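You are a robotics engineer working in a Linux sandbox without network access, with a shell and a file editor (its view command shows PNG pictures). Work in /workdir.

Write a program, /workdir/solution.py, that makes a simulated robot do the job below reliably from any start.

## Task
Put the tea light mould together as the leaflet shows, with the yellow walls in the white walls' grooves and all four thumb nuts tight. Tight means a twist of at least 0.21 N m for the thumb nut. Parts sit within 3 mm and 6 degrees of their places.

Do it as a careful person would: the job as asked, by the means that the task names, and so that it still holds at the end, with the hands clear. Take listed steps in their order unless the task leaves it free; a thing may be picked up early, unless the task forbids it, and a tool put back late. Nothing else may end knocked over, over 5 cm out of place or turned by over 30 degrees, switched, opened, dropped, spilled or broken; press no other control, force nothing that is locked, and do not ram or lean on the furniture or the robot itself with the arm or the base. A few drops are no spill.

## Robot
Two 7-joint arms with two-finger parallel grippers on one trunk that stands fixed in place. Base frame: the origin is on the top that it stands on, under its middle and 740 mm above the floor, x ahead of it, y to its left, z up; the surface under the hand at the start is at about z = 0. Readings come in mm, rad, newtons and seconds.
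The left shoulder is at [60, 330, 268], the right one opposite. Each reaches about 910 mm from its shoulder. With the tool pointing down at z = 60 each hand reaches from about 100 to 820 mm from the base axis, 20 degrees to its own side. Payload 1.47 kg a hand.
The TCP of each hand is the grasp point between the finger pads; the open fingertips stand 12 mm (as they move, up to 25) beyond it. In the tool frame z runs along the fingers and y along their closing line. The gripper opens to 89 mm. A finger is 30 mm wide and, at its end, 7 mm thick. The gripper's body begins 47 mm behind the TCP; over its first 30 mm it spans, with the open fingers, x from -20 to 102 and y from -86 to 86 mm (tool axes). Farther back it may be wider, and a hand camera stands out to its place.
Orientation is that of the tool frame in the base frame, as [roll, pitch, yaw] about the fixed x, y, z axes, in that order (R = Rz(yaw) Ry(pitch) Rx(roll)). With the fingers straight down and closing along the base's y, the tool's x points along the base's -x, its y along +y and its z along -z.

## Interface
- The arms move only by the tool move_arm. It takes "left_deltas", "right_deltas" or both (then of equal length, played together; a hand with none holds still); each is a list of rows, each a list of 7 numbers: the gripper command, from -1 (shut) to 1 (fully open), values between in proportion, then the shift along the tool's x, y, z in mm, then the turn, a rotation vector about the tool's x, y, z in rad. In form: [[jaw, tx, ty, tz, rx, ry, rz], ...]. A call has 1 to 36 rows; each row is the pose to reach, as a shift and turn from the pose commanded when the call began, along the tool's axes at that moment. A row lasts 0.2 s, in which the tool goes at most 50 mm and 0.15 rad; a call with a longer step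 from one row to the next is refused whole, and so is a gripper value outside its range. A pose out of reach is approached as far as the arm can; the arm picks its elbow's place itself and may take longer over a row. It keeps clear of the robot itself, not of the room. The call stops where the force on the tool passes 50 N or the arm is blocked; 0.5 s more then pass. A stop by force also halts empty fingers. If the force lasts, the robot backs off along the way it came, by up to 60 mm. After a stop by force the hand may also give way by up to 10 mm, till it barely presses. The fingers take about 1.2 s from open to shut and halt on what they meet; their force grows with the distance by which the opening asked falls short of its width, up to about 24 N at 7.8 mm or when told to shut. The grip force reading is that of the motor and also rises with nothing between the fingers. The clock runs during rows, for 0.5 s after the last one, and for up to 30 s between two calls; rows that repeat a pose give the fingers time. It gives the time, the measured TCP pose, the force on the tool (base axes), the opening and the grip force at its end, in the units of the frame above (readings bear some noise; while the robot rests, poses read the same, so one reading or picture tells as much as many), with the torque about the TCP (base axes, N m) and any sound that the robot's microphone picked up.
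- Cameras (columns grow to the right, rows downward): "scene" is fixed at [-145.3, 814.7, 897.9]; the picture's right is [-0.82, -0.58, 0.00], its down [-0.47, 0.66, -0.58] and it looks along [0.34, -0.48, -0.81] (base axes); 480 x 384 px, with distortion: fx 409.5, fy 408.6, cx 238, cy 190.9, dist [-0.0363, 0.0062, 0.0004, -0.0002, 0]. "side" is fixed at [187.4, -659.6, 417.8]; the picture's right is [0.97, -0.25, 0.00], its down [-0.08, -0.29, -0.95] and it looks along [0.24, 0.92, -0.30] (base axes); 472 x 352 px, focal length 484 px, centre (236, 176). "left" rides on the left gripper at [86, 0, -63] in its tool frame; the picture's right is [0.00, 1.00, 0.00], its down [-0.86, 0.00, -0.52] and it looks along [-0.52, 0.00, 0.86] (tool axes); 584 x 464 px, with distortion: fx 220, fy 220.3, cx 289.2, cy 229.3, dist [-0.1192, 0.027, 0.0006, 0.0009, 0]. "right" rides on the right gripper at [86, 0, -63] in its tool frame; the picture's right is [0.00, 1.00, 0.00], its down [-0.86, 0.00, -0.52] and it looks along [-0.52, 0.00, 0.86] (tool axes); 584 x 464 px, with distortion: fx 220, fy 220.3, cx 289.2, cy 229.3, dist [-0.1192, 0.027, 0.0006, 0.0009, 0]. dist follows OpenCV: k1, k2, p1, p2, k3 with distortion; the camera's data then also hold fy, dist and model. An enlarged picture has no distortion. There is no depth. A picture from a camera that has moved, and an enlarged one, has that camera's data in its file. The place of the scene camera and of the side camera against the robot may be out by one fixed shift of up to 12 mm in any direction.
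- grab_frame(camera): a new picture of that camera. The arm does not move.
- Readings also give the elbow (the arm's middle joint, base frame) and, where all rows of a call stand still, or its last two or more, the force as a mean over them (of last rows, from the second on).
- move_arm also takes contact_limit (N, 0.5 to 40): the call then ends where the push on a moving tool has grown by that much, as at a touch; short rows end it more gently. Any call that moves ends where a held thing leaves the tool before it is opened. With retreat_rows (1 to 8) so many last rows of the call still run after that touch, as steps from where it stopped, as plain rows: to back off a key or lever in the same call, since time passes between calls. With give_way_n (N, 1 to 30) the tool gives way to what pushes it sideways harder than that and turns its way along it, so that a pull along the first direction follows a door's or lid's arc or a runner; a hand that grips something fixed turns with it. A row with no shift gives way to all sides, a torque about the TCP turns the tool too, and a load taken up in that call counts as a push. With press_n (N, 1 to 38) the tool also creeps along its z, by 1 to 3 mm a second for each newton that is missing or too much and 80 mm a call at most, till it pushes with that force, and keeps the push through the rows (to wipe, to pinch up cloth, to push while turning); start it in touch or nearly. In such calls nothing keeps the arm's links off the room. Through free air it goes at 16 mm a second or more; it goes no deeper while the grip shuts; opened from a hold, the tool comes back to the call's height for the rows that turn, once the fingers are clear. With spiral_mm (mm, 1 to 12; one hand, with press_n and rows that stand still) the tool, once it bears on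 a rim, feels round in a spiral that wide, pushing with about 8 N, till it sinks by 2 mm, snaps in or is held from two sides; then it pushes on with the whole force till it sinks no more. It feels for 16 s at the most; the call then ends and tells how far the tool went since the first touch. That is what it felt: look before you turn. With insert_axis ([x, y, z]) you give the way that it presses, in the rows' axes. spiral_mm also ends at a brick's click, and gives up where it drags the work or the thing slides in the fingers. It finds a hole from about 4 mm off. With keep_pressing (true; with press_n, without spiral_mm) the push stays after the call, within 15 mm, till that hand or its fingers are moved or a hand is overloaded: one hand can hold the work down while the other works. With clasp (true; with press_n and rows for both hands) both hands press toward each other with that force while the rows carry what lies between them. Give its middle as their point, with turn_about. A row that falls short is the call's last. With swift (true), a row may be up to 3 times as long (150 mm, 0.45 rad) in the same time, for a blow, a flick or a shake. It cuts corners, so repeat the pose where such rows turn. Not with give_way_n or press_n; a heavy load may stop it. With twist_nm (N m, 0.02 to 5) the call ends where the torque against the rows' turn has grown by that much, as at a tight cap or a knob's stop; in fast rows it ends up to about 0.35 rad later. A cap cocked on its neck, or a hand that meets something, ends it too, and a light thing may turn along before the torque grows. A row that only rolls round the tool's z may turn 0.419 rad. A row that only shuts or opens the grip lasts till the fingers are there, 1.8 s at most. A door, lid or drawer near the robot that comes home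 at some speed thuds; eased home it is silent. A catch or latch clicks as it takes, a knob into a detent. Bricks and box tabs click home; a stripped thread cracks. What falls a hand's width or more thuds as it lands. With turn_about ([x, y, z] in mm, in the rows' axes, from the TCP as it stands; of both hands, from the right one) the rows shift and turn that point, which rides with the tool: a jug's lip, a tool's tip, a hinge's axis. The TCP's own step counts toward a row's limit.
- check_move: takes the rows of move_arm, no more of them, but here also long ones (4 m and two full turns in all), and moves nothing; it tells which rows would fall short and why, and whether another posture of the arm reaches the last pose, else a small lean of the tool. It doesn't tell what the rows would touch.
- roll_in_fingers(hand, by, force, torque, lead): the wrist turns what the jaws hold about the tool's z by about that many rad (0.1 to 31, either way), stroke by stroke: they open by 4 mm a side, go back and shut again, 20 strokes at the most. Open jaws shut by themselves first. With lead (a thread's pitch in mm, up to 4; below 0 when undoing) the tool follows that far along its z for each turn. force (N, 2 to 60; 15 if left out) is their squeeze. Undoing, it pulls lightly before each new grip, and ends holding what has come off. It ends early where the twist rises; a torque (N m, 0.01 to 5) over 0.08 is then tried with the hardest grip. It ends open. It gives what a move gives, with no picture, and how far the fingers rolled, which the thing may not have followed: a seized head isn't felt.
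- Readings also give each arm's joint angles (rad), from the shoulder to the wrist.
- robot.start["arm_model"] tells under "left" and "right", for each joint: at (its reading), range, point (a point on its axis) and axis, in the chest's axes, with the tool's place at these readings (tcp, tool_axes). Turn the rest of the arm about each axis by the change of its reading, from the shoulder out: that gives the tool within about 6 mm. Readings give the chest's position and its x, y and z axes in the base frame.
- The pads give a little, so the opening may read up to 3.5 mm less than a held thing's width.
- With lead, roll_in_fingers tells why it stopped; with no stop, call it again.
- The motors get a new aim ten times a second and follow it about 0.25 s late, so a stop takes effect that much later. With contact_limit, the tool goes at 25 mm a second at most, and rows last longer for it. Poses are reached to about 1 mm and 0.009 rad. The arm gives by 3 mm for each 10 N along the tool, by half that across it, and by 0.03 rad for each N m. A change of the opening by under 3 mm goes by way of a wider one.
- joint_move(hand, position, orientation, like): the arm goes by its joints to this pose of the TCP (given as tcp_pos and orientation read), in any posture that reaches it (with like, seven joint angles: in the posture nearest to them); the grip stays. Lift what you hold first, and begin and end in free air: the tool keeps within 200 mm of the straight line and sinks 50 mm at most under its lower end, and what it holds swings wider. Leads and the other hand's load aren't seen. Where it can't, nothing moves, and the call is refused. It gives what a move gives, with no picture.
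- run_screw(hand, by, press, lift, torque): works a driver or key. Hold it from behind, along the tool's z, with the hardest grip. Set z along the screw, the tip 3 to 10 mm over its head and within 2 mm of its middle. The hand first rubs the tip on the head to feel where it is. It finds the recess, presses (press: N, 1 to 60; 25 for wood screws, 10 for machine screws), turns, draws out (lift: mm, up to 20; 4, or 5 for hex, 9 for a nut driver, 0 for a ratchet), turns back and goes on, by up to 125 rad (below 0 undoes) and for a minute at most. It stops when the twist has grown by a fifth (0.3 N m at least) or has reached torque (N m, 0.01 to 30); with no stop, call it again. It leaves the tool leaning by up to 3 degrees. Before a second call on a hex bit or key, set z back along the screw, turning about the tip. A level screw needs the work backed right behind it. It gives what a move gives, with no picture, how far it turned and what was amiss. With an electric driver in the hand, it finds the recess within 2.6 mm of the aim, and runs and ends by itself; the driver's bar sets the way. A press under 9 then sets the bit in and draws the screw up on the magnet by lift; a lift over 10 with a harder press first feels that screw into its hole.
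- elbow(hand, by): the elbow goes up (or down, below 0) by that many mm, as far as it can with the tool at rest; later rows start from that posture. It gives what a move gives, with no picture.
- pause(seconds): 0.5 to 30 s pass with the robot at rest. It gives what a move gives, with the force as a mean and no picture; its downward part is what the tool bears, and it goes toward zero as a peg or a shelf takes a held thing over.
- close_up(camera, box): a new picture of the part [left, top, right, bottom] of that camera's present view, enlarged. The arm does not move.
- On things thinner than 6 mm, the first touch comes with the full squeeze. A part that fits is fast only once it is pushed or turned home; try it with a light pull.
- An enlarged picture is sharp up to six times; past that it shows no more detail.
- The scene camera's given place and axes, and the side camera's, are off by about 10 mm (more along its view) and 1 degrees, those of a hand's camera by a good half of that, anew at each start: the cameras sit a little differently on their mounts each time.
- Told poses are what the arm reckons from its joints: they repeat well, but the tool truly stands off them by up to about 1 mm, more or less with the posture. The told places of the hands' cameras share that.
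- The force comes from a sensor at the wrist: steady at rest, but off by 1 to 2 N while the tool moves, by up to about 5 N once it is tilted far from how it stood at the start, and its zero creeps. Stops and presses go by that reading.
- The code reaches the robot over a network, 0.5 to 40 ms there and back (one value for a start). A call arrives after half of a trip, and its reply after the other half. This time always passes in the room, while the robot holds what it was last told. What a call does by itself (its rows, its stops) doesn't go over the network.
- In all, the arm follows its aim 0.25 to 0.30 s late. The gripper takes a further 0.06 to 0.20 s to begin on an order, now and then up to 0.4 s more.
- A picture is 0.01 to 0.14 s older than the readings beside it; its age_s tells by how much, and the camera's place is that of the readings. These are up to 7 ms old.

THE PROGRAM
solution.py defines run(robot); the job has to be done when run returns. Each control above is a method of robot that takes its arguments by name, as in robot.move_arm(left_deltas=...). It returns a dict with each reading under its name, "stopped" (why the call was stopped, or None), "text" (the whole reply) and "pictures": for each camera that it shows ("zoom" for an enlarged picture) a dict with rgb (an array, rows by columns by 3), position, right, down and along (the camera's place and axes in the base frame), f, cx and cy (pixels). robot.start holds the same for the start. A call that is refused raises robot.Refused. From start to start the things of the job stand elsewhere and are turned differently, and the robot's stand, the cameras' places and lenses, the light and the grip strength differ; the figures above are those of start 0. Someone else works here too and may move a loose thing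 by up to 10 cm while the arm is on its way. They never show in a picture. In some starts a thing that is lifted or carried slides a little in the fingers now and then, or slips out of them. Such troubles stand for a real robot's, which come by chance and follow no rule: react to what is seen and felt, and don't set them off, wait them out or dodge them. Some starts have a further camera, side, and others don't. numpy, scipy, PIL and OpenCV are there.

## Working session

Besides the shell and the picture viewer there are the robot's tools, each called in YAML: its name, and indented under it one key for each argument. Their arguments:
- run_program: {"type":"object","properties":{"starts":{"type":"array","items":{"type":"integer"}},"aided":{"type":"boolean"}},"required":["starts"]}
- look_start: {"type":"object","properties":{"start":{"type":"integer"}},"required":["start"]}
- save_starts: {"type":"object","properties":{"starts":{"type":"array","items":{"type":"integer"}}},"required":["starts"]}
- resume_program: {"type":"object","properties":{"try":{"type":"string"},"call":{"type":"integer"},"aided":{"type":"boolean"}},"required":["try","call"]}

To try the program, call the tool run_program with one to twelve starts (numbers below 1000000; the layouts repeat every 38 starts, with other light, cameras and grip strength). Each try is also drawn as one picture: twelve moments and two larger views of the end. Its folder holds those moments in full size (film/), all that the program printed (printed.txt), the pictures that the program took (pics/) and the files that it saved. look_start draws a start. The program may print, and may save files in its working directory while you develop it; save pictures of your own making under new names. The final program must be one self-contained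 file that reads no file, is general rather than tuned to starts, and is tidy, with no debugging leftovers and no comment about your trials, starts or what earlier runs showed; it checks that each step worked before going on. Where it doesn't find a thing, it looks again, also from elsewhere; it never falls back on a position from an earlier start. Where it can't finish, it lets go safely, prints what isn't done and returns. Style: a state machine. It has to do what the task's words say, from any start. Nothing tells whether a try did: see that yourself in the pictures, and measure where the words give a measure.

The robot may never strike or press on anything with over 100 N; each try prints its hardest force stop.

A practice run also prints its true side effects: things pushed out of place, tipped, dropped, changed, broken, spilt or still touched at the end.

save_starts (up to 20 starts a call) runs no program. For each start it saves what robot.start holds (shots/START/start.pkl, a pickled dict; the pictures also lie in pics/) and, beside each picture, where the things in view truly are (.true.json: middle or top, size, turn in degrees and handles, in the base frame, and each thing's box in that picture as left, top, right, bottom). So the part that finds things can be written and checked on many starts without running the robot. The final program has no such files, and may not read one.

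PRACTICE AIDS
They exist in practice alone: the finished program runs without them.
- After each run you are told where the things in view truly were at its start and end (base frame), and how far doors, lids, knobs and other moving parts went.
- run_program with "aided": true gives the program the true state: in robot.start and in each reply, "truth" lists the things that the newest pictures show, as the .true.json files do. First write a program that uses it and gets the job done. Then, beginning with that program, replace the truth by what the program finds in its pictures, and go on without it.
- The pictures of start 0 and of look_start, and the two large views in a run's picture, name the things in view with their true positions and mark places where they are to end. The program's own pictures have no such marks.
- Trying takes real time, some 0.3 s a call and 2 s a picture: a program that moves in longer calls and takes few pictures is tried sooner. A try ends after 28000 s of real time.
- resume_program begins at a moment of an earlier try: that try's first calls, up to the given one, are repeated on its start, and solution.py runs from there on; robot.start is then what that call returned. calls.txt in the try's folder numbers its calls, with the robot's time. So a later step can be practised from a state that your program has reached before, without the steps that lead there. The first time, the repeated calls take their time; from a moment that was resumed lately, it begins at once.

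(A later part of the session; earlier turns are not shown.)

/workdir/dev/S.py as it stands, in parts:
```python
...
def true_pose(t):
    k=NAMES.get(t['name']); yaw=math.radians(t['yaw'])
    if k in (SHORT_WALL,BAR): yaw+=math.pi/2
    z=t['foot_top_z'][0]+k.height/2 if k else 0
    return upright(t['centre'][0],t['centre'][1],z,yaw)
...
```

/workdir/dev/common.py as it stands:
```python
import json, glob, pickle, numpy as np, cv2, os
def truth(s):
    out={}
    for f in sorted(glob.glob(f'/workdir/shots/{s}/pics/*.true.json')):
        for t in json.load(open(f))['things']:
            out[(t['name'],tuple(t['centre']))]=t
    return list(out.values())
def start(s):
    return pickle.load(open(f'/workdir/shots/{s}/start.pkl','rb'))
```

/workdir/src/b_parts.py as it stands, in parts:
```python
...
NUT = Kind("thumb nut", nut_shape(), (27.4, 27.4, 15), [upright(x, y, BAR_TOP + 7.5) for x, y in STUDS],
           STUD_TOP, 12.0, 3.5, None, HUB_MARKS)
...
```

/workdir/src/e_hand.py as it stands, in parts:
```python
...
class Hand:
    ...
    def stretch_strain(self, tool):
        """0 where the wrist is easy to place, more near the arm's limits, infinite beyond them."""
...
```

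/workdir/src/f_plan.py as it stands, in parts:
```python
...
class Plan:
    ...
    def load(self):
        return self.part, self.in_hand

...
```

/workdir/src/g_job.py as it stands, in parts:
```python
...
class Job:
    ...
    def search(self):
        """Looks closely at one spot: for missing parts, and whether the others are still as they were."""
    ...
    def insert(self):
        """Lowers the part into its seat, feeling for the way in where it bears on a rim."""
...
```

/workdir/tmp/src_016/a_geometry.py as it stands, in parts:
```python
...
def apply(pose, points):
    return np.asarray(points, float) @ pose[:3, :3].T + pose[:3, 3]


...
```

run_program:
  starts: [12,0,1,2,3,4]

```text
start 12: the program crashed; ended at 36 s after 22 calls; force stops 0; side effects: none; picture: runs/022_start12/film.png
truly, at the start (base frame, mm): mould plate middle [237.0, 426.0, 39.0], turned -86.0 degrees; mould core middle [372.0, 453.0, 10.0], turned 75.0 degrees; long mould wall middle [316.0, 592.0, 20.0], turned -176.0 degrees; short mould wall middle [42.0, 497.0, 20.0], turned -164.0 degrees; clamp bar middle [141.0, 221.0, 16.0], turned -113.0 degrees; mould core middle [297.0, 198.0, 10.0], turned -105.0 degrees; long mould wall middle [137.0, 682.0, 20.0], turned 16.0 degrees; short mould wall middle [333.0, 721.0, 20.0], turned 132.0 degrees; clamp bar middle [112.0, 153.0, 16.0], turned -113.0 degrees; thumb nut middle [397.0, -31.0, 8.0], turned -110.0 degrees; thumb nut middle [353.0, 385.0, 8.0], turned 43.0 degrees; thumb nut middle [321.0, 261.0, 8.0], turned -113.0 degrees; thumb nut middle [409.0, 302.0, 8.0], turned 166.0 degrees; resin clock face middle [286.0, -100.0, 46.0], turned -65.0 degrees; clock face block middle [286.0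, -100.0, 20.0], turned -90.0 degrees; clock leaflet middle [580.0, -355.0, 133.0], turned -90.0 degrees
truly, at the end (base frame, mm): mould plate middle [237.0, 426.0, 39.0], turned -86.0 degrees; mould core middle [372.0, 453.0, 10.0], turned 75.0 degrees; long mould wall middle [316.0, 592.0, 20.0], turned -176.0 degrees; short mould wall middle [42.0, 497.0, 20.0], turned -164.0 degrees; clamp bar middle [141.0, 221.0, 16.0], turned -113.0 degrees; mould core middle [297.0, 198.0, 10.0], turned -105.0 degrees; long mould wall middle [137.0, 682.0, 20.0], turned 16.0 degrees; short mould wall middle [333.0, 721.0, 20.0], turned 132.0 degrees; clamp bar middle [112.0, 153.0, 16.0], turned -113.0 degrees; thumb nut middle [397.0, -31.0, 8.0], turned -110.0 degrees; thumb nut middle [353.0, 385.0, 8.0], turned 43.0 degrees; thumb nut middle [321.0, 261.0, 8.0], turned -113.0 degrees; thumb nut middle [409.0, 302.0, 8.0], turned 166.0 degrees; clock movement middle [220.0, -655.0, 27.0], turned -90.0 degrees; stud holder middle [296.0, -533.0, 6.0], turned -90.0 degrees; mould leaflet middle [549.0, 389.0, 133.0], turned -90.0 degrees
experiment 0
hover [205. 331. 134.] 0.6 [-0.241, -1.452, 0.281, 3.157, 0.279, 1.436, 0.353] [-213.1  247.9  353. ]
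left hand would fall short: row 1 (row 1: the arm would meet the robot's body; short by 30.0 mm and 0.0 rad; another posture of the arm reaches the last pose)
left hand would fall short: row 3, 4, 5, 6, 7, 8, 9, 10 (row 3: the arm would meet the robot's body; short by 5.0 mm and 0.0 rad; another posture of the arm reaches the last pose)
up [204. 332. 260.] 0.6 [-0.346, -1.311, 0.173, 2.765, 0.166, 1.682, 0.318] [-190.9  229.9  393. ]
raised [204. 331. 260.] 0.6 [-0.169, -1.29, 0.087, 2.768, 0.08, 1.662, 0.461] [-201.9  281.   400.1]
lowered [204. 332. 260.] 0.6 [0.922, -1.482, -0.407, 2.73, -0.426, 1.861, 1.356] [-97.  572.1 342. ]
every row is in reach
_joint angles: [-0.74, -0.552, -0.279, 2.084, -0.15, 1.59, 0.119]
right_elbow: [-32.0, -266.0, 544.0]
chest position: [0.1, -0.0, 268.0]
chest axes: [[1.0, 0.0, 0.0], [0.0, 1.0, 0.0], [0.0, 0.0, 1.0]]
joint [204. 331. 260.] 0.6 [0.538, -1.354, -0.267, 2.758, -0.265, 1.728, 1.037] [-169.   482.9  380. ]
every row is in reach
down [204. 331. 100.] 0.6 [0.798, -1.951, -1.025, 3.161, -1.016, 1.937, 1.414] [-105.2  563.1  184.9]
up [204. 331. 260.] 0.6 [1.086, -1.552, -0.442, 2.717, -0.476, 1.934, 1.494] [-56. 599. 321.]
mid [300. 247. 380.] 0.0 [1.573, -1.051, -0.569, 2.168, -0.518, 1.902, 1.08] [ 88.9 561.9 451.9]
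flipped [300. 246. 380.] 0.0 [1.957, 0.6, -2.262, 1.89, -2.688, -1.656, 2.782] [ 45.8 187.  529.2]
Traceback (most recent call last):
  File "solution.py", line 2407, in run
    L.update(rep,L.aim); st(L,'flipped'); print(L.take_usual_posture()); st(L,'usual')
                                                ~~~~~~~~~~~~~~~~~~~~^^
  File "solution.py", line 1477, in take_usual_posture
    reply = self.robot.joint_move(hand=self.name, position=self.aim[:3, 3].tolist(),
Refused: it found no way there; nothing moved

start 0: the program ran to its end; ended at 20 s after 510 calls; force stops 0; side effects: none; picture: runs/022_start0/film.png
truly, at the start (base frame, mm): mould plate middle [316.0, 296.0, 39.0], turned 85.0 degrees; mould core middle [572.0, 6.0, 10.0], turned -128.0 degrees; long mould wall middle [464.0, 624.0, 20.0], turned 5.0 degrees; short mould wall middle [337.0, 494.0, 20.0], turned -4.0 degrees; clamp bar middle [299.0, 57.0, 16.0], turned -105.0 degrees; mould core middle [186.0, 256.0, 10.0], turned 50.0 degrees; long mould wall middle [173.0, 600.0, 20.0], turned 166.0 degrees; short mould wall middle [451.0, 336.0, 20.0], turned 40.0 degrees; clamp bar middle [280.0, -14.0, 16.0], turned -105.0 degrees; thumb nut middle [127.0, 102.0, 8.0], turned 21.0 degrees; thumb nut middle [446.0, 204.0, 8.0], turned -61.0 degrees; thumb nut middle [423.0, 112.0, 8.0], turned -117.0 degrees; thumb nut middle [597.0, -65.0, 8.0], turned 78.0 degrees; clamp bar rest middle [289.0, 22.0, 6.0], turned -105.0 degrees; resin clock face middle [336.0, -250.0, 46.0], turned -65.0 degrees; mould leaflet middle [598.0, 304.0, 133.0], turned -90.0 degrees
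truly, at the end (base frame, mm): mould plate middle [316.0, 296.0, 39.0], turned 85.0 degrees; mould core middle [572.0, 6.0, 10.0], turned -128.0 degrees; long mould wall middle [464.0, 624.0, 20.0], turned 5.0 degrees; short mould wall middle [337.0, 494.0, 20.0], turned -4.0 degrees; clamp bar middle [299.0, 57.0, 16.0], turned -105.0 degrees; mould core middle [186.0, 256.0, 10.0], turned 50.0 degrees; long mould wall middle [173.0, 600.0, 20.0], turned 166.0 degrees; short mould wall middle [451.0, 336.0, 20.0], turned 40.0 degrees; clamp bar middle [280.0, -14.0, 16.0], turned -105.0 degrees; thumb nut middle [127.0, 102.0, 8.0], turned 21.0 degrees; thumb nut middle [446.0, 204.0, 8.0], turned -61.0 degrees; thumb nut middle [423.0, 112.0, 8.0], turned -117.0 degrees; thumb nut middle [597.0, -65.0, 8.0], turned 78.0 degrees; resin clock face middle [336.0, -250.0, 46.0], turned -65.0 degrees; clamp bar rest middle [289.0, 22.0, 6.0], turned -105.0 degrees; clock leaflet middle [630.0, -505.0, 133.0], turned -90.0 degrees
experiment 1

start 1: the program ran to its end; ended at 22 s after 510 calls; force stops 0; side effects: none; picture: runs/022_start1/film.png
truly, at the start (base frame, mm): mould plate middle [299.0, 26.0, 39.0], turned -98.0 degrees; mould core middle [137.0, 100.0, 10.0], turned 60.0 degrees; long mould wall middle [237.0, 249.0, 20.0], turned 176.0 degrees; short mould wall middle [391.0, 208.0, 20.0], turned 162.0 degrees; clamp bar middle [195.0, -154.0, 16.0], turned -98.0 degrees; mould core middle [428.0, 121.0, 10.0], turned -145.0 degrees; long mould wall middle [291.0, 331.0, 20.0], turned 4.0 degrees; short mould wall middle [358.0, 425.0, 20.0], turned 143.0 degrees; clamp bar middle [185.0, -227.0, 16.0], turned -98.0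 degrees; thumb nut middle [466.0, -250.0, 8.0], turned 52.0 degrees; thumb nut middle [317.0, -192.0, 8.0], turned 134.0 degrees; thumb nut middle [386.0, -228.0, 8.0], turned 20.0 degrees; thumb nut middle [83.0, -50.0, 8.0], turned 167.0 degrees; mould leaflet middle [580.0, 65.0, 133.0], turned -90.0 degrees; clamp bar rest middle [190.0, -190.0, 6.0], turned -98.0 degrees; resin clock face middle [286.0, -450.0, 46.0], turned -65.0 degrees
truly, at the end (base frame, mm): mould plate middle [299.0, 26.0, 39.0], turned -98.0 degrees; mould core middle [137.0, 100.0, 10.0], turned 60.0 degrees; long mould wall middle [237.0, 249.0, 20.0], turned 176.0 degrees; short mould wall middle [391.0, 208.0, 20.0], turned 162.0 degrees; clamp bar middle [195.0, -154.0, 16.0], turned -98.0 degrees; mould core middle [428.0, 121.0, 10.0], turned -145.0 degrees; long mould wall middle [291.0, 331.0, 20.0], turned 4.0 degrees; short mould wall middle [358.0, 425.0, 20.0], turned 143.0 degrees; clamp bar middle [185.0, -227.0, 16.0], turned -98.0 degrees; thumb nut middle [466.0, -250.0, 8.0], turned 52.0 degrees; thumb nut middle [317.0, -192.0, 8.0], turned 134.0 degrees; thumb nut middle [386.0, -228.0, 8.0], turned 20.0 degrees; thumb nut middle [83.0, -50.0, 8.0], turned 167.0 degrees; resin clock face middle [286.0, -450.0, 46.0], turned -65.0 degrees; clamp bar rest middle [190.0, -190.0, 6.0], turned -98.0 degrees; mould leaflet middle [580.0, 65.0, 133.0], turned -90.0 degrees
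experiment 2

start 2: the program ran to its end; ended at 23 s after 510 calls; force stops 0; side effects: none; picture: runs/022_start2/film.png
truly, at the start (base frame, mm): mould plate middle [236.0, 29.0, 39.0], turned 179.0 degrees; mould core middle [387.0, -283.0, 10.0], turned 38.0 degrees; long mould wall middle [252.0, 150.0, 20.0], turned 176.0 degrees; short mould wall middle [65.0, 169.0, 20.0], turned 58.0 degrees; clamp bar middle [288.0, -247.0, 16.0], turned -123.0 degrees; mould core middle [113.0, -108.0, 10.0], turned 154.0 degrees; long mould wall middle [434.0, 358.0, 20.0], turned -176.0 degrees; short mould wall middle [332.0, 237.0, 20.0], turned -156.0 degrees; clamp bar middle [248.0, -309.0, 16.0], turned -123.0 degrees; thumb nut middle [408.0, 118.0, 8.0], turned -140.0 degrees; thumb nut middle [414.0, 37.0, 8.0], turned 50.0 degrees; thumb nut middle [221.0, -90.0, 8.0], turned -143.0 degrees; thumb nut middle [342.0, -142.0, 8.0], turned -97.0 degrees; mould leaflet middle [567.0, 112.0, 133.0], turned -91.0 degrees; clamp bar rest middle [268.0, -278.0, 6.0], turned -123.0 degrees
truly, at the end (base frame, mm): mould plate middle [236.0, 29.0, 39.0], turned 179.0 degrees; mould core middle [387.0, -283.0, 10.0], turned 38.0 degrees; long mould wall middle [252.0, 150.0, 20.0], turned 176.0 degrees; short mould wall middle [65.0, 169.0, 20.0], turned 58.0 degrees; clamp bar middle [288.0, -247.0, 16.0], turned -123.0 degrees; mould core middle [113.0, -108.0, 10.0], turned 154.0 degrees; long mould wall middle [434.0, 358.0, 20.0], turned -176.0 degrees; short mould wall middle [332.0, 237.0, 20.0], turned -156.0 degrees; clamp bar middle [248.0, -309.0, 16.0], turned -123.0 degrees; thumb nut middle [408.0, 118.0, 8.0],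 turned -140.0 degrees; thumb nut middle [414.0, 37.0, 8.0], turned 50.0 degrees; thumb nut middle [221.0, -90.0, 8.0], turned -143.0 degrees; thumb nut middle [342.0, -142.0, 8.0], turned -97.0 degrees; clamp bar rest middle [268.0, -278.0, 6.0], turned -123.0 degrees; resin clock face middle [286.0, -500.0, 46.0], turned -65.0 degrees
experiment 3

start 3: the program ran to its end; ended at 25 s after 510 calls; force stops 0; side effects: none; picture: runs/022_start3/film.png
truly, at the start (base frame, mm): mould plate middle [358.0, 232.0, 39.0], turned 31.0 degrees; mould core middle [311.0, -163.0, 10.0], turned 166.0 degrees; long mould wall middle [263.0, 477.0, 20.0], turned 20.0 degrees; short mould wall middle [139.0, 198.0, 20.0], turned 90.0 degrees; clamp bar middle [280.0, -20.0, 16.0], turned -89.0 degrees; mould core middle [47.0, 99.0, 10.0], turned -25.0 degrees; long mould wall middle [358.0, 388.0, 20.0], turned 3.0 degrees; short mould wall middle [545.0, 461.0, 20.0], turned -105.0 degrees; clamp bar middle [282.0, -94.0, 16.0], turned -89.0 degrees; thumb nut middle [465.0, -109.0, 8.0], turned -97.0 degrees; thumb nut middle [433.0, 33.0, 8.0], turned 158.0 degrees; thumb nut middle [445.0, -40.0, 8.0], turned 167.0 degrees; thumb nut middle [390.0, -110.0, 8.0], turned -158.0 degrees; clamp bar rest middle [281.0, -57.0, 6.0], turned -89.0 degrees; mould leaflet middle [622.0, 158.0, 133.0], turned -87.0 degrees
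truly, at the end (base frame, mm): mould plate middle [358.0, 232.0, 39.0], turned 31.0 degrees; mould core middle [311.0, -163.0, 10.0], turned 166.0 degrees; long mould wall middle [263.0, 477.0, 20.0], turned 20.0 degrees; short mould wall middle [139.0, 198.0, 20.0], turned 90.0 degrees; clamp bar middle [280.0, -20.0, 16.0], turned -89.0 degrees; mould core middle [47.0, 99.0, 10.0], turned -25.0 degrees; long mould wall middle [358.0, 388.0, 20.0], turned 3.0 degrees; short mould wall middle [545.0, 461.0, 20.0], turned -105.0 degrees; clamp bar middle [282.0, -94.0, 16.0], turned -89.0 degrees; thumb nut middle [465.0, -109.0, 8.0], turned -97.0 degrees; thumb nut middle [433.0, 33.0, 8.0], turned 158.0 degrees; thumb nut middle [445.0, -40.0, 8.0], turned 167.0 degrees; thumb nut middle [390.0, -110.0, 8.0], turned -158.0 degrees; mould leaflet middle [622.0, 158.0, 133.0], turned -87.0 degrees; clamp bar rest middle [281.0, -57.0, 6.0], turned -89.0 degrees; stud holder middle [346.0, -783.0, 6.0], turned -90.0 degrees
experiment 4

start 4: the program ran to its end; ended at 22 s after 510 calls; force stops 0; side effects: none; picture: runs/022_start4/film.png
truly, at the start (base frame, mm): mould plate middle [331.0, 273.0, 39.0], turned -90.0 degrees; mould core middle [174.0, 320.0, 10.0], turned -21.0 degrees; long mould wall middle [335.0, 432.0, 20.0], turned 177.0 degrees; short mould wall middle [256.0, 603.0, 20.0], turned 48.0 degrees; clamp bar middle [213.0, 23.0, 16.0], turned -71.0 degrees; mould core middle [436.0, 93.0, 10.0], turned 52.0 degrees; long mould wall middle [160.0, 543.0, 20.0], turned -4.0 degrees; short mould wall middle [443.0, 348.0, 20.0], turned 152.0 degrees; clamp bar middle [236.0, -47.0, 16.0], turned -71.0 degrees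; thumb nut middle [321.0, 101.0, 8.0], turned 43.0 degrees; thumb nut middle [475.0, 9.0, 8.0], turned -33.0 degrees; thumb nut middle [241.0, 91.0, 8.0], turned -33.0 degrees; thumb nut middle [197.0, 174.0, 8.0], turned 104.0 degrees; mould leaflet middle [621.0, 277.0, 133.0], turned -90.0 degrees; clamp bar rest middle [224.0, -12.0, 6.0], turned -71.0 degrees; resin clock face middle [336.0, -250.0, 46.0], turned -65.0 degrees
truly, at the end (base frame, mm): mould plate middle [331.0, 273.0, 39.0], turned -90.0 degrees; mould core middle [174.0, 320.0, 10.0], turned -21.0 degrees; long mould wall middle [335.0, 432.0, 20.0], turned 177.0 degrees; short mould wall middle [256.0, 603.0, 20.0], turned 48.0 degrees; clamp bar middle [213.0, 23.0, 16.0], turned -71.0 degrees; mould core middle [436.0, 93.0, 10.0], turned 52.0 degrees; long mould wall middle [160.0, 543.0, 20.0], turned -4.0 degrees; short mould wall middle [443.0, 348.0, 20.0], turned 152.0 degrees; clamp bar middle [236.0, -47.0, 16.0], turned -71.0 degrees; thumb nut middle [321.0, 101.0, 8.0], turned 43.0 degrees; thumb nut middle [475.0, 9.0, 8.0], turned -33.0 degrees; thumb nut middle [241.0, 91.0, 8.0], turned -33.0 degrees; thumb nut middle [197.0, 174.0, 8.0], turned 104.0 degrees; mould leaflet middle [621.0, 277.0, 133.0], turned -90.0 degrees; clamp bar rest middle [224.0, -12.0, 6.0], turned -71.0 degrees; stud holder middle [346.0, -683.0, 6.0], turned -90.0 degrees
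experiment 5
```

```bash
cd /workdir && cat > tmp/p2.py <<'E'
import pickle,glob,re,math,numpy as np,collections,sys
def parse(t):
    if 'fall short' not in t: return [],''
    m=re.search(r'fall short: row ([\d, ]+)',t); rows=[int(x) for x in m.group(1).replace(',',' ').split()]
    r=re.search(r'\(row \d+: ([^;]*)',t).group(1)
    return rows,('B' if 'body' in r else 'A' if 'other arm' in r else 'J'+''.join(re.findall(r'\d',r.split(' at its')[0])) if 'joint' in r else r)
if __name__=='__main__':
  for s in sys.argv[1:]:
    name,lj,rj,out=pickle.load(open(f'runs/022_start{s}/probe.pkl','rb'))
    print('=====',s,name,rj)
    xys=list(dict.fromkeys(o[0] for o in out))
    print('      '+' | '.join(f"{str(np.round(xy))+' r%d'%math.hypot(xy[0]-60,xy[1]+330):27s}" for xy in xys))
    for k in range(12):
        line=[]
        for xy in xys:
            c=[]
            for (x,kk,lean,poses,n,t) in out:
                if x==xy and kk==k:
                    rows,why=parse(t)
                    c.append(' . ' if not rows else f"{why[:2]:2s}{'w' if rows[0]<n-2 else 'h' if rows[0]==n-2 else 'm' if rows[0]==n-1 else 't' if rows[0]==n else rows[0]-n}")
            line.append(' '.join(c))
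        print(f'{k*30:4d}  '+' | '.join(line))
E
python3 tmp/p2.py 0 1 2 3 4
```

```text
===== 0 right [0.157, -0.653, 0.094, 2.403, 0.061, 1.388, 0.225]
      [ 142. -378.] r95           | [ 160. -388.] r115          | [ 177. -398.] r135          | [ 194. -408.] r155          | [ 212. -418.] r175          | [ 233. -430.] r200         
   0   .  B t B w B w B w B w B w |  .   .  B h B w B w B w J2w |  .   .  J2m B w B w thw J2w |  .   .  J2t J4w B w J2w J2w |  .   .  B t J2w J2w J2w J4w |  .   .   .  J2w J2w J2w J2w
  30  B t B m B w B w B w B w B w |  .   .  B h B w B w B w B w |  .   .  J2m B w J4w B w J2w |  .   .  J2t J2w J2w J2w J2w |  .   .  B t J2w J2w J2w J2w |  .   .   .  J2h J2w J2w J2w
  60  B m B m B w B w B w B w B h |  .  J4t B h B w B w B w B m |  .   .  J2m B w B w B w B m |  .   .  J2t J2m B h B m B t |  .   .  B t J2m B m  .   .  |  .   .   .   .   .   .   . 
  90  B m B w B w B w B m B m B t | B m B h B w B w B t B t B 1 | B t B m B h B m B t  .   .  |  .  J4t J2t B t  .   .   .  |  .   .  B t  .   .   .   .  |  .   .   .   .   .   .   . 
 120  B w B w B w B m B t B t B t | B w B w B h J2t  .   .   .  | B h B h J2m  .   .   .   .  | B h B m J2t  .   .   .   .  | J2t J2m B t  .   .   .   .  | B 1 B t  .   .   .   .   . 
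 150  B w B w B w B h B t B 1 B 1 | B w B w B h B m  .   .   .  | B w B w B h B t  .   .   .  | B w B h B m  .   .   .   .  | B w J2h B t  .   .   .   .  | J2h J2h  .   .   .   .   . 
 180  B w B w B w B h B t B 1  .  | B w B w B w B m  .   .   .  | B w B w B w B t  .   .   .  | B w B w B h  .   .   .   .  | B w B w B m  .   .   .   .  | J2w B w B t  .   .   .   . 
 210  B w B w B w B h B t B t B 1 | B w B w J4h B m  .   .   .  | B w B w J4h B 1  .   .   .  | B w J2h B m  .   .   .   .  | B w J2h J4m  .   .   .   .  | J2w J2h  .   .   .   .   . 
 240  B w B w B w B m B m B t B t | B w B w B w J4t  .   .   .  | B w B w J2m B t  .   .   .  | B h J2m J2t  .   .   .   .  | B m J2m B t  .   .   .   .  |  .   .   .   .   .   .   . 
 270  B m B w B w B w B h B m B m | B t B h B w B w B m B t B t | B t B m B h B m B t B t  .  |  .  B t J2t J4t  .   .   .  |  .   .  B t  .   .   .   .  |  .   .   .   .   .   .   . 
 300  B t B m B h B w B w B w B w |  .  J2t B h B w B w B w B h |  .   .  J2m B h B h B w B m |  .   .  J2t B m B h B m B m |  .   .  B t J2m J2t B m B m |  .   .   .  B t B 1  .   . 
 330  B 1 B t B w B w B w B w B w |  .   .  B w B w B w B w B w |  .   .  J2m B w B w B w B w |  .   .  J2t J2w B w B w B w |  .   .  B t J2w J2w B w B w |  .   .   .  J2h J2w B w B w
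===== 1 right [0.206, -0.649, 0.059, 2.403, 0.04, 1.388, 0.246]
      [ 152. -305.] r95           | [ 171. -300.] r115          | [ 190. -295.] r135          | [ 210. -290.] r155          | [ 229. -285.] r175          | [ 253. -278.] r200         
   0   .  J4t B w B w B w thw B w |  .   .  B w B w B w B w J2w |  .   .  J2m B w B w J4w J2w |  .   .  J2t J4w J4w B w J2w |  .   .  B t J2w J2w J2w J2w |  .   .   .  J2h J4w J2w J2w
  30  B t B t B w B w B w B w B w |  .   .  B h B w B w B w B w |  .   .  J2m B w J4w B w J2w |  .   .  J2t J2w J2w J2w J2w |  .   .  B t J2w J2w J2w J2w |  .   .   .  J2h J4w J2w J2w
  60  B m B m B w B w B w B w B w |  .  J2t B h B w B w B w B h |  .   .  J2m J4w B w B w B m |  .   .  J2t J2m B w B m B m |  .   .  B t J2m B m B m B t |  .   .   .  B t  .   .   . 
  90  B m B h B w B w B m B m B m | J4t B h B w B w B m B t B t | B t J2t B m B m B t B t  .  |  .  J4t J2t B t  .   .   .  |  .   .  B t  .   .   .   .  |  .   .   .   .   .   .   . 
 120  B w B w B w B m B m B t B t | B w B w B h J4t B 2  .   .  | B h B h J2m  .   .   .   .  | B h B m J2t  .   .   .   .  | J4t J2m B t  .   .   .   .  | B t B t  .   .   .   .   . 
 150  B w B w B w B h B t B t B 1 | B w B w B h B m  .   .   .  | B w B w B h B 4  .   .   .  | B w B w B m  .   .   .   .  | B w J2h B t  .   .   .   .  | J2h J2h  .   .   .   .   . 
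 180  B w B w B w B h B t B 4  .  | B w B w B w B m  .   .   .  | B w B w B w B t  .   .   .  | B w B w B h  .   .   .   .  | B w B w B h  .   .   .   .  | B w B w B t  .   .   .   . 
 210  B w B w B w B h B m B 1 B 1 | B w B w J4h B m  .   .   .  | B w B w J4h B t  .   .   .  | B w B w J4m  .   .   .   .  | B w B w J4m  .   .   .   .  | B w J2h  .   .   .   .   . 
 240  B w B w B w B m B m B t B t | B w B w B h J4t  .   .   .  | B h B h J2m J4t  .   .   .  | B h B h J2t  .   .   .   .  | B m J2m B t  .   .   .   .  |  .  B t  .   .   .   .   . 
 270  B m B w B w B w B m B m B m | B m B h B w B w B t B t B 1 | B t B m B h J2t B t  .   .  |  .  B t J2t J4t  .   .   .  |  .   .  B t  .   .   .   .  |  .   .   .   .   .   .   . 
 300  B m B m B w B w B w B w B w | B 2 J4t B h B w B w B w B h |  .   .  J2m B h B w B w B m |  .   .  J2t B m B h B m B w |  .   .  B t J2m J4t  .  B w |  .   .   .  B t B t  .  B h
 330  B t J4m B w B w B w B w B w |  .   .  B h B w B w B w B w |  .   .  J2m B w B w B w B w |  .   .  J2t J2w J4w B w B w |  .   .  B t J2h J2w B w B w |  .   .   .  J2h J2w B w B w
===== 2 right [-0.017, -0.667, 0.225, 2.4, 0.143, 1.4, 0.134]
      [ 112. -250.] r94           | [ 123. -234.] r115          | [ 134. -217.] r135          | [ 144. -200.] r155          | [ 155. -183.] r175          | [ 169. -162.] r200         
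   0   .  J4t B w B w B w B w B w |  .   .  B w B w B w J2w J2w |  .   .  J2m B w J4w J2w J2w |  .   .  J2t B w J4w J2w J2w |  .   .  B t J2w B w J2w J2w |  .   .   .  J2w J2w J2w J2w
  30   .  J2t B w B w B w B w B w |  .   .  B h B w B w B w B w |  .   .  J2m B w B w B w J2w |  .   .  J2t B w B w J2w B w |  .   .  B t J2h B w B w B w |  .   .   .  J2h B w B w B w
  60  B t B m B w B w B w B w B w |  .  J4t B h B w B w B w B h |  .   .  J2m B w B w B w B m |  .   .  J2t J2m B h B m B m |  .   .  B t J2m B m  .  B t |  .   .   .  B t  .   .   . 
  90  B m B w B w B w B m B m B m | B t B h B w B w B m B t B t |  .  J2t B m J2t B t B t  .  |  .  J4t J2t B t  .   .   .  |  .   .  B t  .   .   .   .  |  .   .   .   .   .   .   . 
 120  B w B w B w B m B t B t B t | B w B w B h J2t  .   .   .  | B h B h J2m  .   .   .   .  | B h J2m J2t  .   .   .   .  | J2t J2m B t  .   .   .   .  | B 1 B t  .   .   .   .   . 
 150  B w B w B w B h B t J7t B 1 | B w B w B h B m  .   .   .  | B w B w B h B 4  .   .   .  | B w B h J2t  .   .   .   .  | B w J2h B t  .   .   .   .  | J2h J2h  .   .   .   .   . 
 180  B w B w B w B h B t B 4  .  | B w B w B w B m  .   .   .  | B w J2w B w B t  .   .   .  | B w B w B h  .   .   .   .  | B w B w B m  .   .   .   .  | B w J4w B t  .   .   .   . 
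 210  B w B w B h B h B t  .   .  | B w B w J4h B h  .   .   .  | B w B w J4h B 4  .   .   .  | B w B h J4m  .   .   .   .  | B w B h J4m  .   .   .   .  | B w J2h  .   .   .   .   . 
 240  B w B w B w J4m B t B w B w | B w B w B w J4t  .  B h B w | B w B w J2m  .   .   .  B w | B h J2m J2t  .   .   .  B w | B m J2m B t  .   .   .  B h |  .  B t  .   .   .   .  B h
 270  B m B w B w B w B m B t B t | B m B h B w B w B t B t B 1 | B t J2t B h J2t  .   .  B w |  .  B t J2t B t  .   .  B w |  .   .  B t B t  .  B w B w |  .   .   .   .   .  B w B w
 300  B m B m B w B w B w B w B w |  .  J2t B h B w B w B w B h |  .   .  J2m B h B w B w B m |  .   .  J2t J2m B h B m B m |  .   .  B t J2m J2t  .   .  |  .   .   .  B t B t  .   . 
 330  B 1 B t B w B w B w B w B w |  .   .  B h B w B w B w B w |  .   .  J2m B w B w B w B w |  .   .  J2t J2w B w B w B w |  .   .  B t J2h J2w B w B w |  .   .   .  J2h J2w B w B w
===== 3 left [-0.646, -0.565, -0.347, 2.084, -0.182, 1.597, 0.155]
      [ 131. -221.] r130          | [ 142. -204.] r150          | [ 153. -187.] r170          | [ 163. -171.] r190          | [ 174. -154.] r210          | [ 191. -129.] r240         
   0  thh A w A h A h A 3 A 3  .  | A h A h A h A h A 3  .   .  | A h A h A h A 4 A 4  .   .  | A h A h  .   .   .   .  B h | A m A h  .   .   .   .  J5h |  .   .   .   .   .   .  J5h
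  30  thh A h A h A h A h B w B w | B t A h A h A 3 A 4 B w B w | A 4 A h A h  .   .  B w B w |  .  A 2 A h  .   .  B w B w |  .   .   .   .   .  B h B w |  .   .   .   .   .   .  B w
  60  B t A h A h A w B h B w B w |  .  A 2 A h A w A 3 B w B w |  .   .  A h A h A 4 B w B w |  .   .  A 3 A h  .  B w B w |  .   .   .   .   .  B w B w |  .   .   .   .   .  B w B w
  90  A 4 A h A h A w A w A w A w |  .  A 4 A h A w A w A w A w |  .   .  A h A w A w A w A w |  .   .   .  A h A w B w B w |  .   .   .  A h A w B w B w |  .   .   .   .  A h B w B w
 120   .  A h A w A w A w A w A w |  .  A 4 A h A w A w A w A w |  .   .  A h A w A w A w A w |  .   .  A 4 A h A w A w B w |  .   .   .  A h A w A w B w |  .   .   .  A h A w A w B w
 150   .  A 3 A w A w A w A w A w |  .  A 4 A h A w A w A w A w |  .   .  A h A w A w A w A w |  .   .  A 4 A h A w A w A w |  .   .   .  A h A w A w A w |  .   .   .  A h A h A w A w
 180   .  A h A w A w thh thw thw |  .  A 4 A h A h B h thw thw |  .   .  A h A h B h thw thw |  .   .   .  A h A 2 thw thw |  .   .   .   .  A 4 thw thw |  .   .   .   .   .  thw thw
 210  A 4 A h A w A h A h thw thw |  .  A 3 A h A h B t thw thw |  .   .  A h A h A 4 thw thw |  .   .   .  A 4  .  thw thw |  .   .   .   .   .  thw thw |  .   .   .   .   .  thw thw
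 240  A w A w A h A h A h thw thw | A w A h A h A 2 A 4 A 4 thw | A w A h A h A 4  .   .  thw |  .   .   .   .   .   .  thw |  .   .   .   .   .   .  thw |  .   .   .   .   .   .  thw
 270  A w A w A w A w A h A 3  .  | A w A w A w A h A 3  .   .  | A w A w A h  .   .   .   .  | A w A w  .   .   .   .   .  | A w A h  .   .   .   .   .  | A w  .   .   .   .   .   . 
 300  A w A w A w A w A 3 A 3  .  | A w A w A w A h A 3  .   .  | A w A w A w A h A 4  .   .  | A w A w A h A 4  .   .   .  | A w A h  .   .   .   .   .  | A w A h  .   .   .   .   . 
 330  A w A w A w A h A 3 A 4  .  | A w A w A h A h A 3  .   .  | A w A w A h A h A 4  .   .  | A w A h A h A 4  .   .   .  | A w A h A 4 A 4  .   .   .  | A h A h  .   .   .   .   . 
===== 4 left [-0.557, -0.59, -0.4, 2.084, -0.218, 1.606, 0.197]
      [ 196. -267.] r149          | [  99. -185.] r150          | [ 223. -254.] r179          | [ 107. -156.] r180          | [ 250. -241.] r209          | [ 114. -127.] r210         
   0  thw B t A h A h A 4  .   .  | A w A w A h A h A 3  .  B h | thw  .   .   .   .   .   .  | A w A w A h A 4  .   .  J5h | thw  .   .   .   .   .   .  | A w A h A 4  .   .   .  J5h
  30  thw  .  A h A h A h A w B w | A h A h A h A h A 3 B w B w | thw  .   .  A h A 2 A 4 B w | A h A h A h A 4  .  B w B w | thw  .   .   .   .   .  B w | A h A h  .   .   .  B w B w
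  60   .   .  A h A h A w A w B w | A 3 A h A h A h A 4 B w B w |  .   .   .  A h A w A w B w |  .  A h A h  .  B h B w B w |  .   .   .  A h A h A w B w |  .   .   .   .  B h B w B w
  90   .   .  A h A w A w A w B w |  .  A 2 A h A w A w B w B w |  .   .   .  A h A w A w B w |  .   .  A h A w A w A w B w |  .   .   .  A h A w A w B w |  .   .   .   .   .   .  B w
 120   .   .  A h A h A w A w B w |  .  A 4 A h A w A w A w B w |  .   .   .  A h A w A w A w |  .   .  A h A w A w A w A w |  .   .   .   .  A h A w A w |  .   .   .  A h A w B w A w
 150   .   .  A h A h thw thw thw |  .  A 4 A h A w A w A w A w |  .   .   .   .  thw thw thw |  .   .  A h A w A w A w A w |  .   .   .   .  thw thw thw |  .   .   .  A h A w A w A w
 180  A 4 A h A h B t thw thw thw |  .  A 4 A h A w A w thw thw |  .   .   .   .  thw thw thw |  .   .  A h A h A w thw thw |  .   .   .   .  thw thw thw |  .   .   .  A h A h A w thw
 210  A h A h A h A 4 thw thw thw | B h A 4 A h A h A h thw thw | A 2 A h  .   .  thw thw thw | B h  .  A h A h A h thw thw |  .   .   .   .  thh thw thw | B w  .   .  A h A h A 4 thw
 240  A w A h A h A h A 4 thw thw |  .  A h A h A h A 3 A 4 thw | A w A h A 4 A 4  .  thw thw | B h  .  A h A h A 4  .  thw | A w A h  .   .   .  thw thw | B h  .   .   .   .   .   . 
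 270  A w A w A w A h A 4  .   .  | A w A w A h A 2  .   .   .  | A w A h A 4 A 4  .   .   .  | A w A h A h  .   .   .   .  | A w A h  .   .   .   .   .  | A w  .   .   .   .   .   . 
 300  A w A h A h A 4  .   .   .  | A w A w A w A w A 4  .   .  | A w A h  .   .   .   .   .  | A w A w A h  .   .   .   .  | A h  .   .   .   .   .   .  | A w A w  .   .   .   .   . 
 330  thw A h A h  .   .   .   .  | A w A w A w A h A 3  .   .  | thw  .   .   .   .   .   .  | A w A w A w A 4  .   .   .  | thw  .   .   .   .   .   .  | A w A h  .   .   .   .   . 
```

```bash
cd /workdir && cat > tmp/p3.py <<'E'
import sys; sys.path.insert(0,'tmp'); sys.path.insert(0,'dev')
from p2 import *; from S import *
def data(ss):
    P=[];Y=[]
    for s in ss:
        name,lj,rj,out=pickle.load(open(f'runs/022_start{s}/probe.pkl','rb'))
        for xy,k,lean,poses,n,t in out:
            rows,why=parse(t); first=rows[0] if rows else 99
            for i,p in enumerate(poses):
                if i+1<first: P.append(p); Y.append('ok')
                elif i+1==first: P.append(p); Y.append(why)
    return np.array(P),np.array(Y)
if __name__=='__main__':
    im=np.full((1000,1500,3),255,np.uint8)
    col={'ok':(0,170,0),'B':(0,0,255),'A':(255,0,0),'J2':(0,128,255),'J4':(200,0,200)}
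    for row,ss in enumerate(((0,1,2),(3,4))):
        P,Y=data(ss); print(collections.Counter(Y))
        for c,(off) in enumerate(((0,0,-247),(0,0,-130),(86,0,-63))):
            w=P[:,:3,:3]@np.array(off,float)+P[:,:3,3]
            r=np.hypot(w[:,0]-60,w[:,1]+330); z=w[:,2]
            for i in np.argsort(Y!='ok',kind='stable')[::-1]:
                if r[i]<480 and z[i]<490: cv2.circle(im,(int(c*500+r[i]),int(row*500+499-z[i])),2 if Y[i]!='ok' else 1,col.get(Y[i],(0,0,0)),-1)
            for g in range(0,500,100):
                cv2.line(im,(c*500+g,row*500),(c*500+g,row*500+499),(200,200,200)); cv2.line(im,(c*500,row*500+499-g),(c*500+499,row*500+499-g),(200,200,200))
    cv2.imwrite('tmp/a.png',im)
E
python3 tmp/p3.py
```

```text
Counter({np.str_('ok'): 17769, np.str_('B'): 708, np.str_('J24'): 175, np.str_('J4'): 28, np.str_('J47'): 17, np.str_('J247'): 3, np.str_("the arm can't take that pose from this posture"): 2, np.str_('J7'): 1, np.str_('J2'): 1})
Counter({np.str_('ok'): 12939, np.str_('A'): 437, np.str_('the arm is stretched'): 88, np.str_('B'): 77, np.str_('J5'): 4})
```

View /workdir/tmp/a.png

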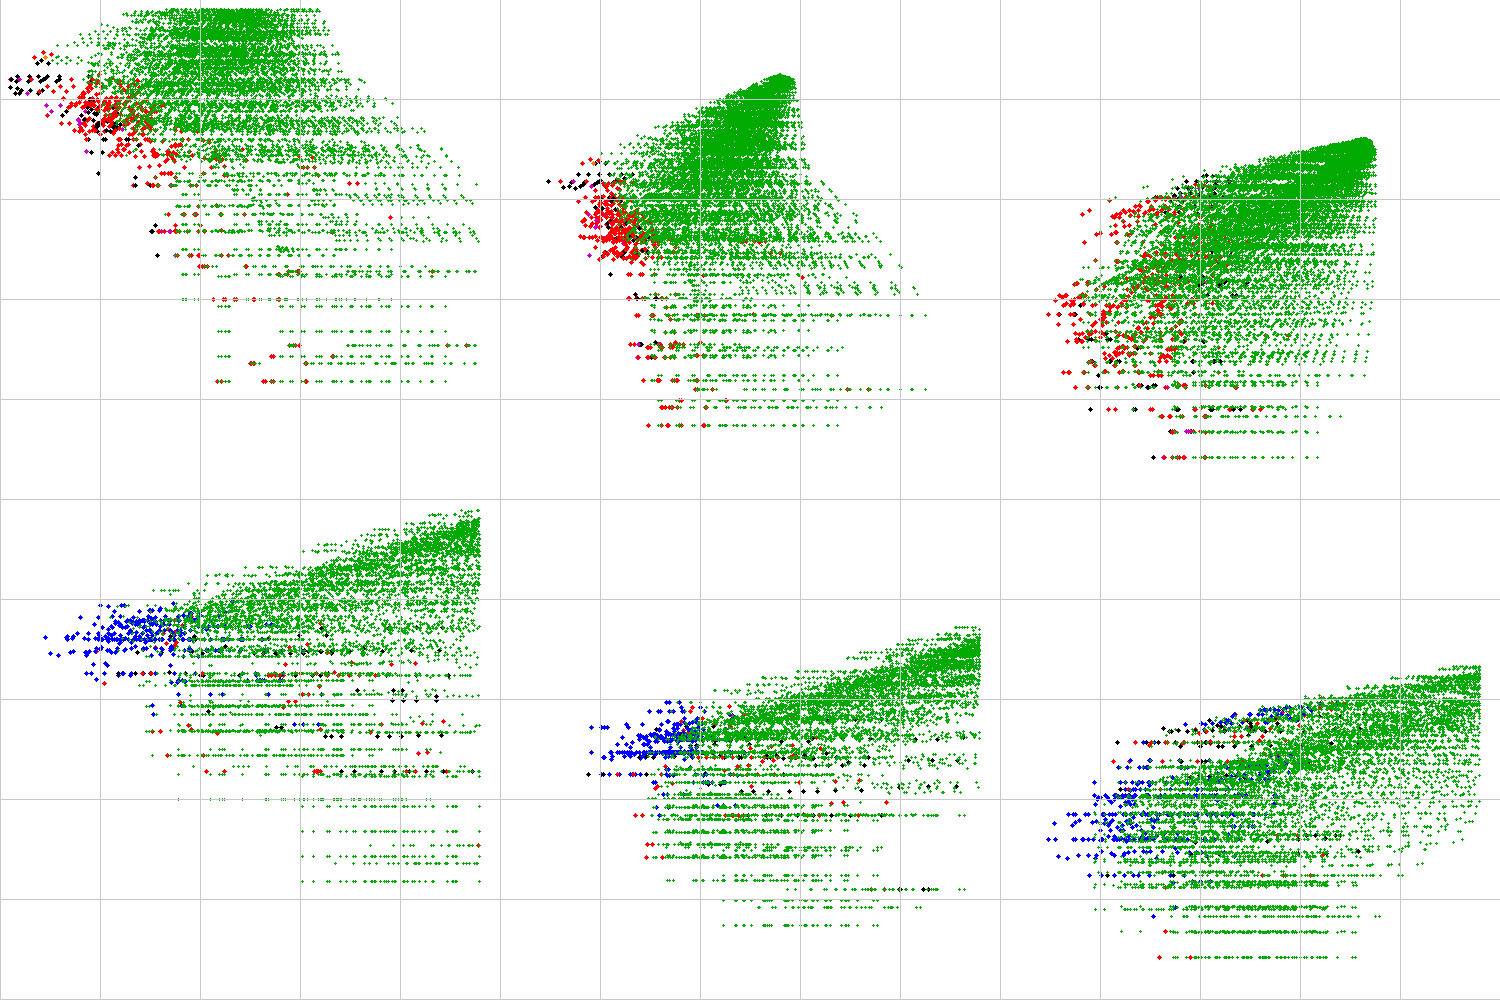

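```bash
cd /workdir && cat > tmp/p4.py <<'E'
from p3 import *
import itertools
S0=np.array([60,-330,268.])
def pt(P,off): return P[:,:3,:3]@np.array(off,float)+P[:,:3,3]
def seg(w,top):
    d=w-S0; d[:,2]=np.maximum(d[:,2]-(top-268),0); return np.linalg.norm(d,axis=1)
for ss in ((0,1,2),(3,4)):
    P,Y=data(ss); keep=np.isin(Y,['ok','A']) if ss[0]==3 else Y!='x'; P,Y=P[keep],Y[keep]; bad=Y!='ok'
    F={}
    for L in (0,60,100,130,170,210,247,280):
        for top in (230,268,300,340): F[f'ax{L}t{top}']=seg(pt(P,(0,0,-L)),top)
    for top in (268,): 
        F['cam']=seg(pt(P,(86,0,-63)),top); F['side']=np.minimum(seg(pt(P,(0,80,-50)),top),seg(pt(P,(0,-80,-50)),top))
    w=pt(P,(0,0,-247))-S0; al=np.sum(w*P[:,:3,2],1); F['stretch']=np.hypot(np.sqrt(np.sum(w*w,1)-al**2)-76,al)
    # greedy thresholds
    def cost(pred): return 4*np.sum(bad&~pred)+np.sum(~bad&pred)
    rules={}
    def pred(rules): 
        p=np.zeros(len(P),bool)
        for k,t in rules.items(): p|=F[k]<t
        return p
    for it in range(4):
        best=min(((cost(pred({**rules,k:t})),k,t) for k in F for t in range(60,260,5)))
        rules[best[1]]=best[2]
        for _ in range(2):
            for k in rules: rules[k]=min(range(60,260,2),key=lambda t:cost(pred({**rules,k:t})))
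        p=pred(rules); print(ss,rules,'missed',np.sum(bad&~p),'of',bad.sum(),'false',np.sum(~bad&p))
E
cd tmp && cd .. && PYTHONPATH=tmp python3 tmp/p4.py
```

```text
Traceback (most recent call last):
  File "/workdir/tmp/p4.py", line 1, in <module>
    from p3 import *
  File "/workdir/tmp/p3.py", line 2, in <module>
    from p2 import *; from S import *
                      ^^^^^^^^^^^^^^^
  File "/workdir/dev/S.py", line 4, in <module>
    exec(compile(open(_f).read(),_f,'exec'),globals())
    ~~~~^^^^^^^^^^^^^^^^^^^^^^^^^^^^^^^^^^^^^^^^^^^^^^
  File "/workdir/src/0_head.py", line 12, in <module>
    import cv2
ModuleNotFoundError: No module named 'cv2'
```

```bash
cd /workdir && python3 tmp/p4.py
```

```text
(0, 1, 2) {'ax210t230': 184} missed 254 of 935 false 461
(0, 1, 2) {'ax210t230': 180, 'ax60t268': 138} missed 118 of 935 false 490
(0, 1, 2) {'ax210t230': 180, 'ax60t268': 136, 'ax0t230': 118} missed 89 of 935 false 506
(0, 1, 2) {'ax210t230': 180, 'ax60t268': 136, 'ax0t230': 118, 'cam': 80} missed 63 of 935 false 510
(3, 4) {'ax210t340': 178} missed 134 of 437 false 142
(3, 4) {'ax210t340': 178, 'cam': 120} missed 110 of 437 false 188
(3, 4) {'ax210t340': 178, 'cam': 120, 'ax100t230': 156} missed 108 of 437 false 191
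(3, 4) {'ax210t340': 178, 'cam': 120, 'ax100t230': 156} missed 108 of 437 false 191
```

```bash
cd /workdir && cat > tmp/p5.py <<'E'
from p3 import *
from common import *
class R: pass
r=R(); r.start=start(0); H={'right':Hand(r,'right'),'left':Hand(r,'left')}
def base_distance(points,foot,top):
    d=points-[*foot,0]; d[:,2]=np.maximum(d[:,2]-top,0); return np.linalg.norm(d,axis=1)
def new(h,tool):
    pts=apply(tool,[(0,0,-210),(0,0,-60),(0,0,0),h.mount[:3,3]])
    own=base_distance(pts,h.shoulder[:2],230); oth=base_distance(pts,h.shoulder[:2]*(1,-1),340)
    lack=np.r_[(205,150,120,120)-own,(215,165,140,140)-oth]
    return lack.max()
# whole sequences: hover, tool, lift
for ss in ((0,1,2),(3,4)):
    rows=[]
    for s in ss:
        name,lj,rj,out=pickle.load(open(f'runs/022_start{s}/probe.pkl','rb')); h=H[name]
        for xy,k,lean,poses,n,t in out:
            bad,why=parse(t)
            if why.startswith('the arm is') : continue
            ps=[poses[n-3],poses[n-1],poses[-1]]
            rows.append((max(h.stretch_strain(p) for p in ps),max(new(h,p) for p in ps),bool(bad)))
    a=np.array(rows,float)
    for c,bins in ((0,[0,.5,2,4,6,9,13,20,1e9,np.inf]),(1,[-999,-10,0,10,20,25,30,35,40,50,60,999])):
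        print(ss,'old' if c==0 else 'new',[(bins[i+1],int(m.sum()),round(a[m,2].mean(),2)) for i in range(len(bins)-1) for m in [(a[:,c]>=bins[i])&(a[:,c]<=bins[i+1])] if m.any()])
E
python3 tmp/p5.py | sed 's/np.float64//g'; cat > tmp/p6.py <<'E'
import sys; sys.path.insert(0,'dev')
from common import *; from S import *
for s in range(38):
    T=truth(s); pl=[true_pose(t) for t in T if t['name']=='mould plate'][0]
    d=sorted(min(np.hypot(*(pl@seat)[:2,3]-(60,y)) for y in (330,-330)) for seat in NUT.seats)
    near=sorted((round(min(math.hypot(t['centre'][0]-60,t['centre'][1]-y) for y in (330,-330))),t['name'],t['centre'][:2]) for t in T if t['name'] in NAMES)
    print(s,'stud',round(d[0]),[n for n in near if n[0]<175])
E
python3 tmp/p6.py
```

```text
(0, 1, 2) old [(0.5, 263, (0.05)), (2, 69, (0.07)), (4, 85, (0.08)), (6, 123, (0.21)), (9, 77, (0.38)), (13, 55, (0.55)), (20, 3, (1.0)), (inf, 837, (0.98))]
(0, 1, 2) new [(-10, 311, (0.03)), (0, 92, (0.02)), (10, 82, (0.21)), (20, 91, (0.27)), (25, 31, (0.68)), (30, 81, (0.81)), (35, 43, (0.53)), (40, 34, (0.74)), (50, 71, (1.0)), (60, 100, (1.0)), (999, 576, (1.0))]
(3, 4) old [(0.5, 85, (0.09)), (2, 191, (0.14)), (4, 105, (0.37)), (6, 42, (0.45)), (9, 68, (0.5)), (13, 104, (0.79)), (20, 4, (0.75)), (inf, 321, (0.95))]
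(3, 4) new [(-10, 294, (0.12)), (0, 35, (0.29)), (10, 82, (0.3)), (20, 44, (0.52)), (25, 30, (0.43)), (30, 14, (0.93)), (35, 39, (0.62)), (40, 17, (0.88)), (50, 46, (0.96)), (60, 28, (1.0)), (999, 291, (0.99))]
0 stud 234 [(146, 'mould core', [186.0, 256.0])]
1 stud 298 [(162, 'clamp bar', [185.0, -227.0])]
2 stud 275 [(161, 'short mould wall', [65.0, 169.0])]
3 stud 229 [(154, 'short mould wall', [139.0, 198.0])]
4 stud 236 [(114, 'mould core', [174.0, 320.0])]
5 stud 211 [(132, 'thumb nut', [118.0, 211.0]), (150, 'short mould wall', [103.0, 474.0])]
6 stud 164 [(160, 'clamp bar', [199.0, -251.0]), (162, 'long mould wall', [182.0, 436.0])]
7 stud 314 [(151, 'short mould wall', [178.0, 236.0])]
8 stud 244 [(132, 'mould core', [174.0, 263.0])]
9 stud 254 [(116, 'clamp bar', [135.0, -241.0])]
10 stud 263 [(149, 'short mould wall', [184.0, 248.0])]
11 stud 316 []
12 stud 146 [(136, 'clamp bar', [141.0, 221.0]), (168, 'short mould wall', [42.0, 497.0])]
13 stud 264 [(131, 'long mould wall', [186.0, 293.0])]
14 stud 262 []
15 stud 303 [(172, 'thumb nut', [209.0, -244.0])]
16 stud 284 [(156, 'thumb nut', [11.0, -182.0])]
17 stud 213 [(172, 'long mould wall', [84.0, 160.0])]
18 stud 290 [(153, 'clamp bar', [197.0, -261.0]), (157, 'short mould wall', [216.0, 350.0])]
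19 stud 316 [(129, 'short mould wall', [180.0, 378.0])]
20 stud 287 [(140, 'thumb nut', [40.0, -191.0]), (148, 'short mould wall', [144.0, 208.0]), (153, 'thumb nut', [143.0, -201.0])]
21 stud 323 []
22 stud 275 [(99, 'thumb nut', [146.0, -380.0]), (151, 'thumb nut', [155.0, -213.0])]
23 stud 345 [(113, 'mould core', [95.0, -223.0]), (149, 'short mould wall', [107.0, 189.0])]
24 stud 226 [(117, 'long mould wall', [123.0, 428.0])]
25 stud 263 [(151, 'thumb nut', [173.0, -230.0])]
26 stud 312 [(171, 'thumb nut', [227.0, -291.0])]
27 stud 161 []
28 stud 281 []
29 stud 254 [(168, 'short mould wall', [201.0, 422.0])]
30 stud 228 [(142, 'thumb nut', [137.0, -211.0])]
31 stud 271 [(121, 'short mould wall', [81.0, 211.0]), (122, 'thumb nut', [115.0, -221.0])]
32 stud 281 [(166, 'long mould wall', [206.0, 251.0]), (171, 'clamp bar', [173.0, -202.0])]
33 stud 288 [(106, 'thumb nut', [163.0, -305.0]), (146, 'short mould wall', [175.0, 240.0])]
34 stud 244 [(147, 'long mould wall', [192.0, 265.0]), (173, 'short mould wall', [178.0, 457.0])]
35 stud 267 []
36 stud 314 [(117, 'mould core', [123.0, -231.0])]
37 stud 241 [(119, 'thumb nut', [93.0, -216.0])]
```

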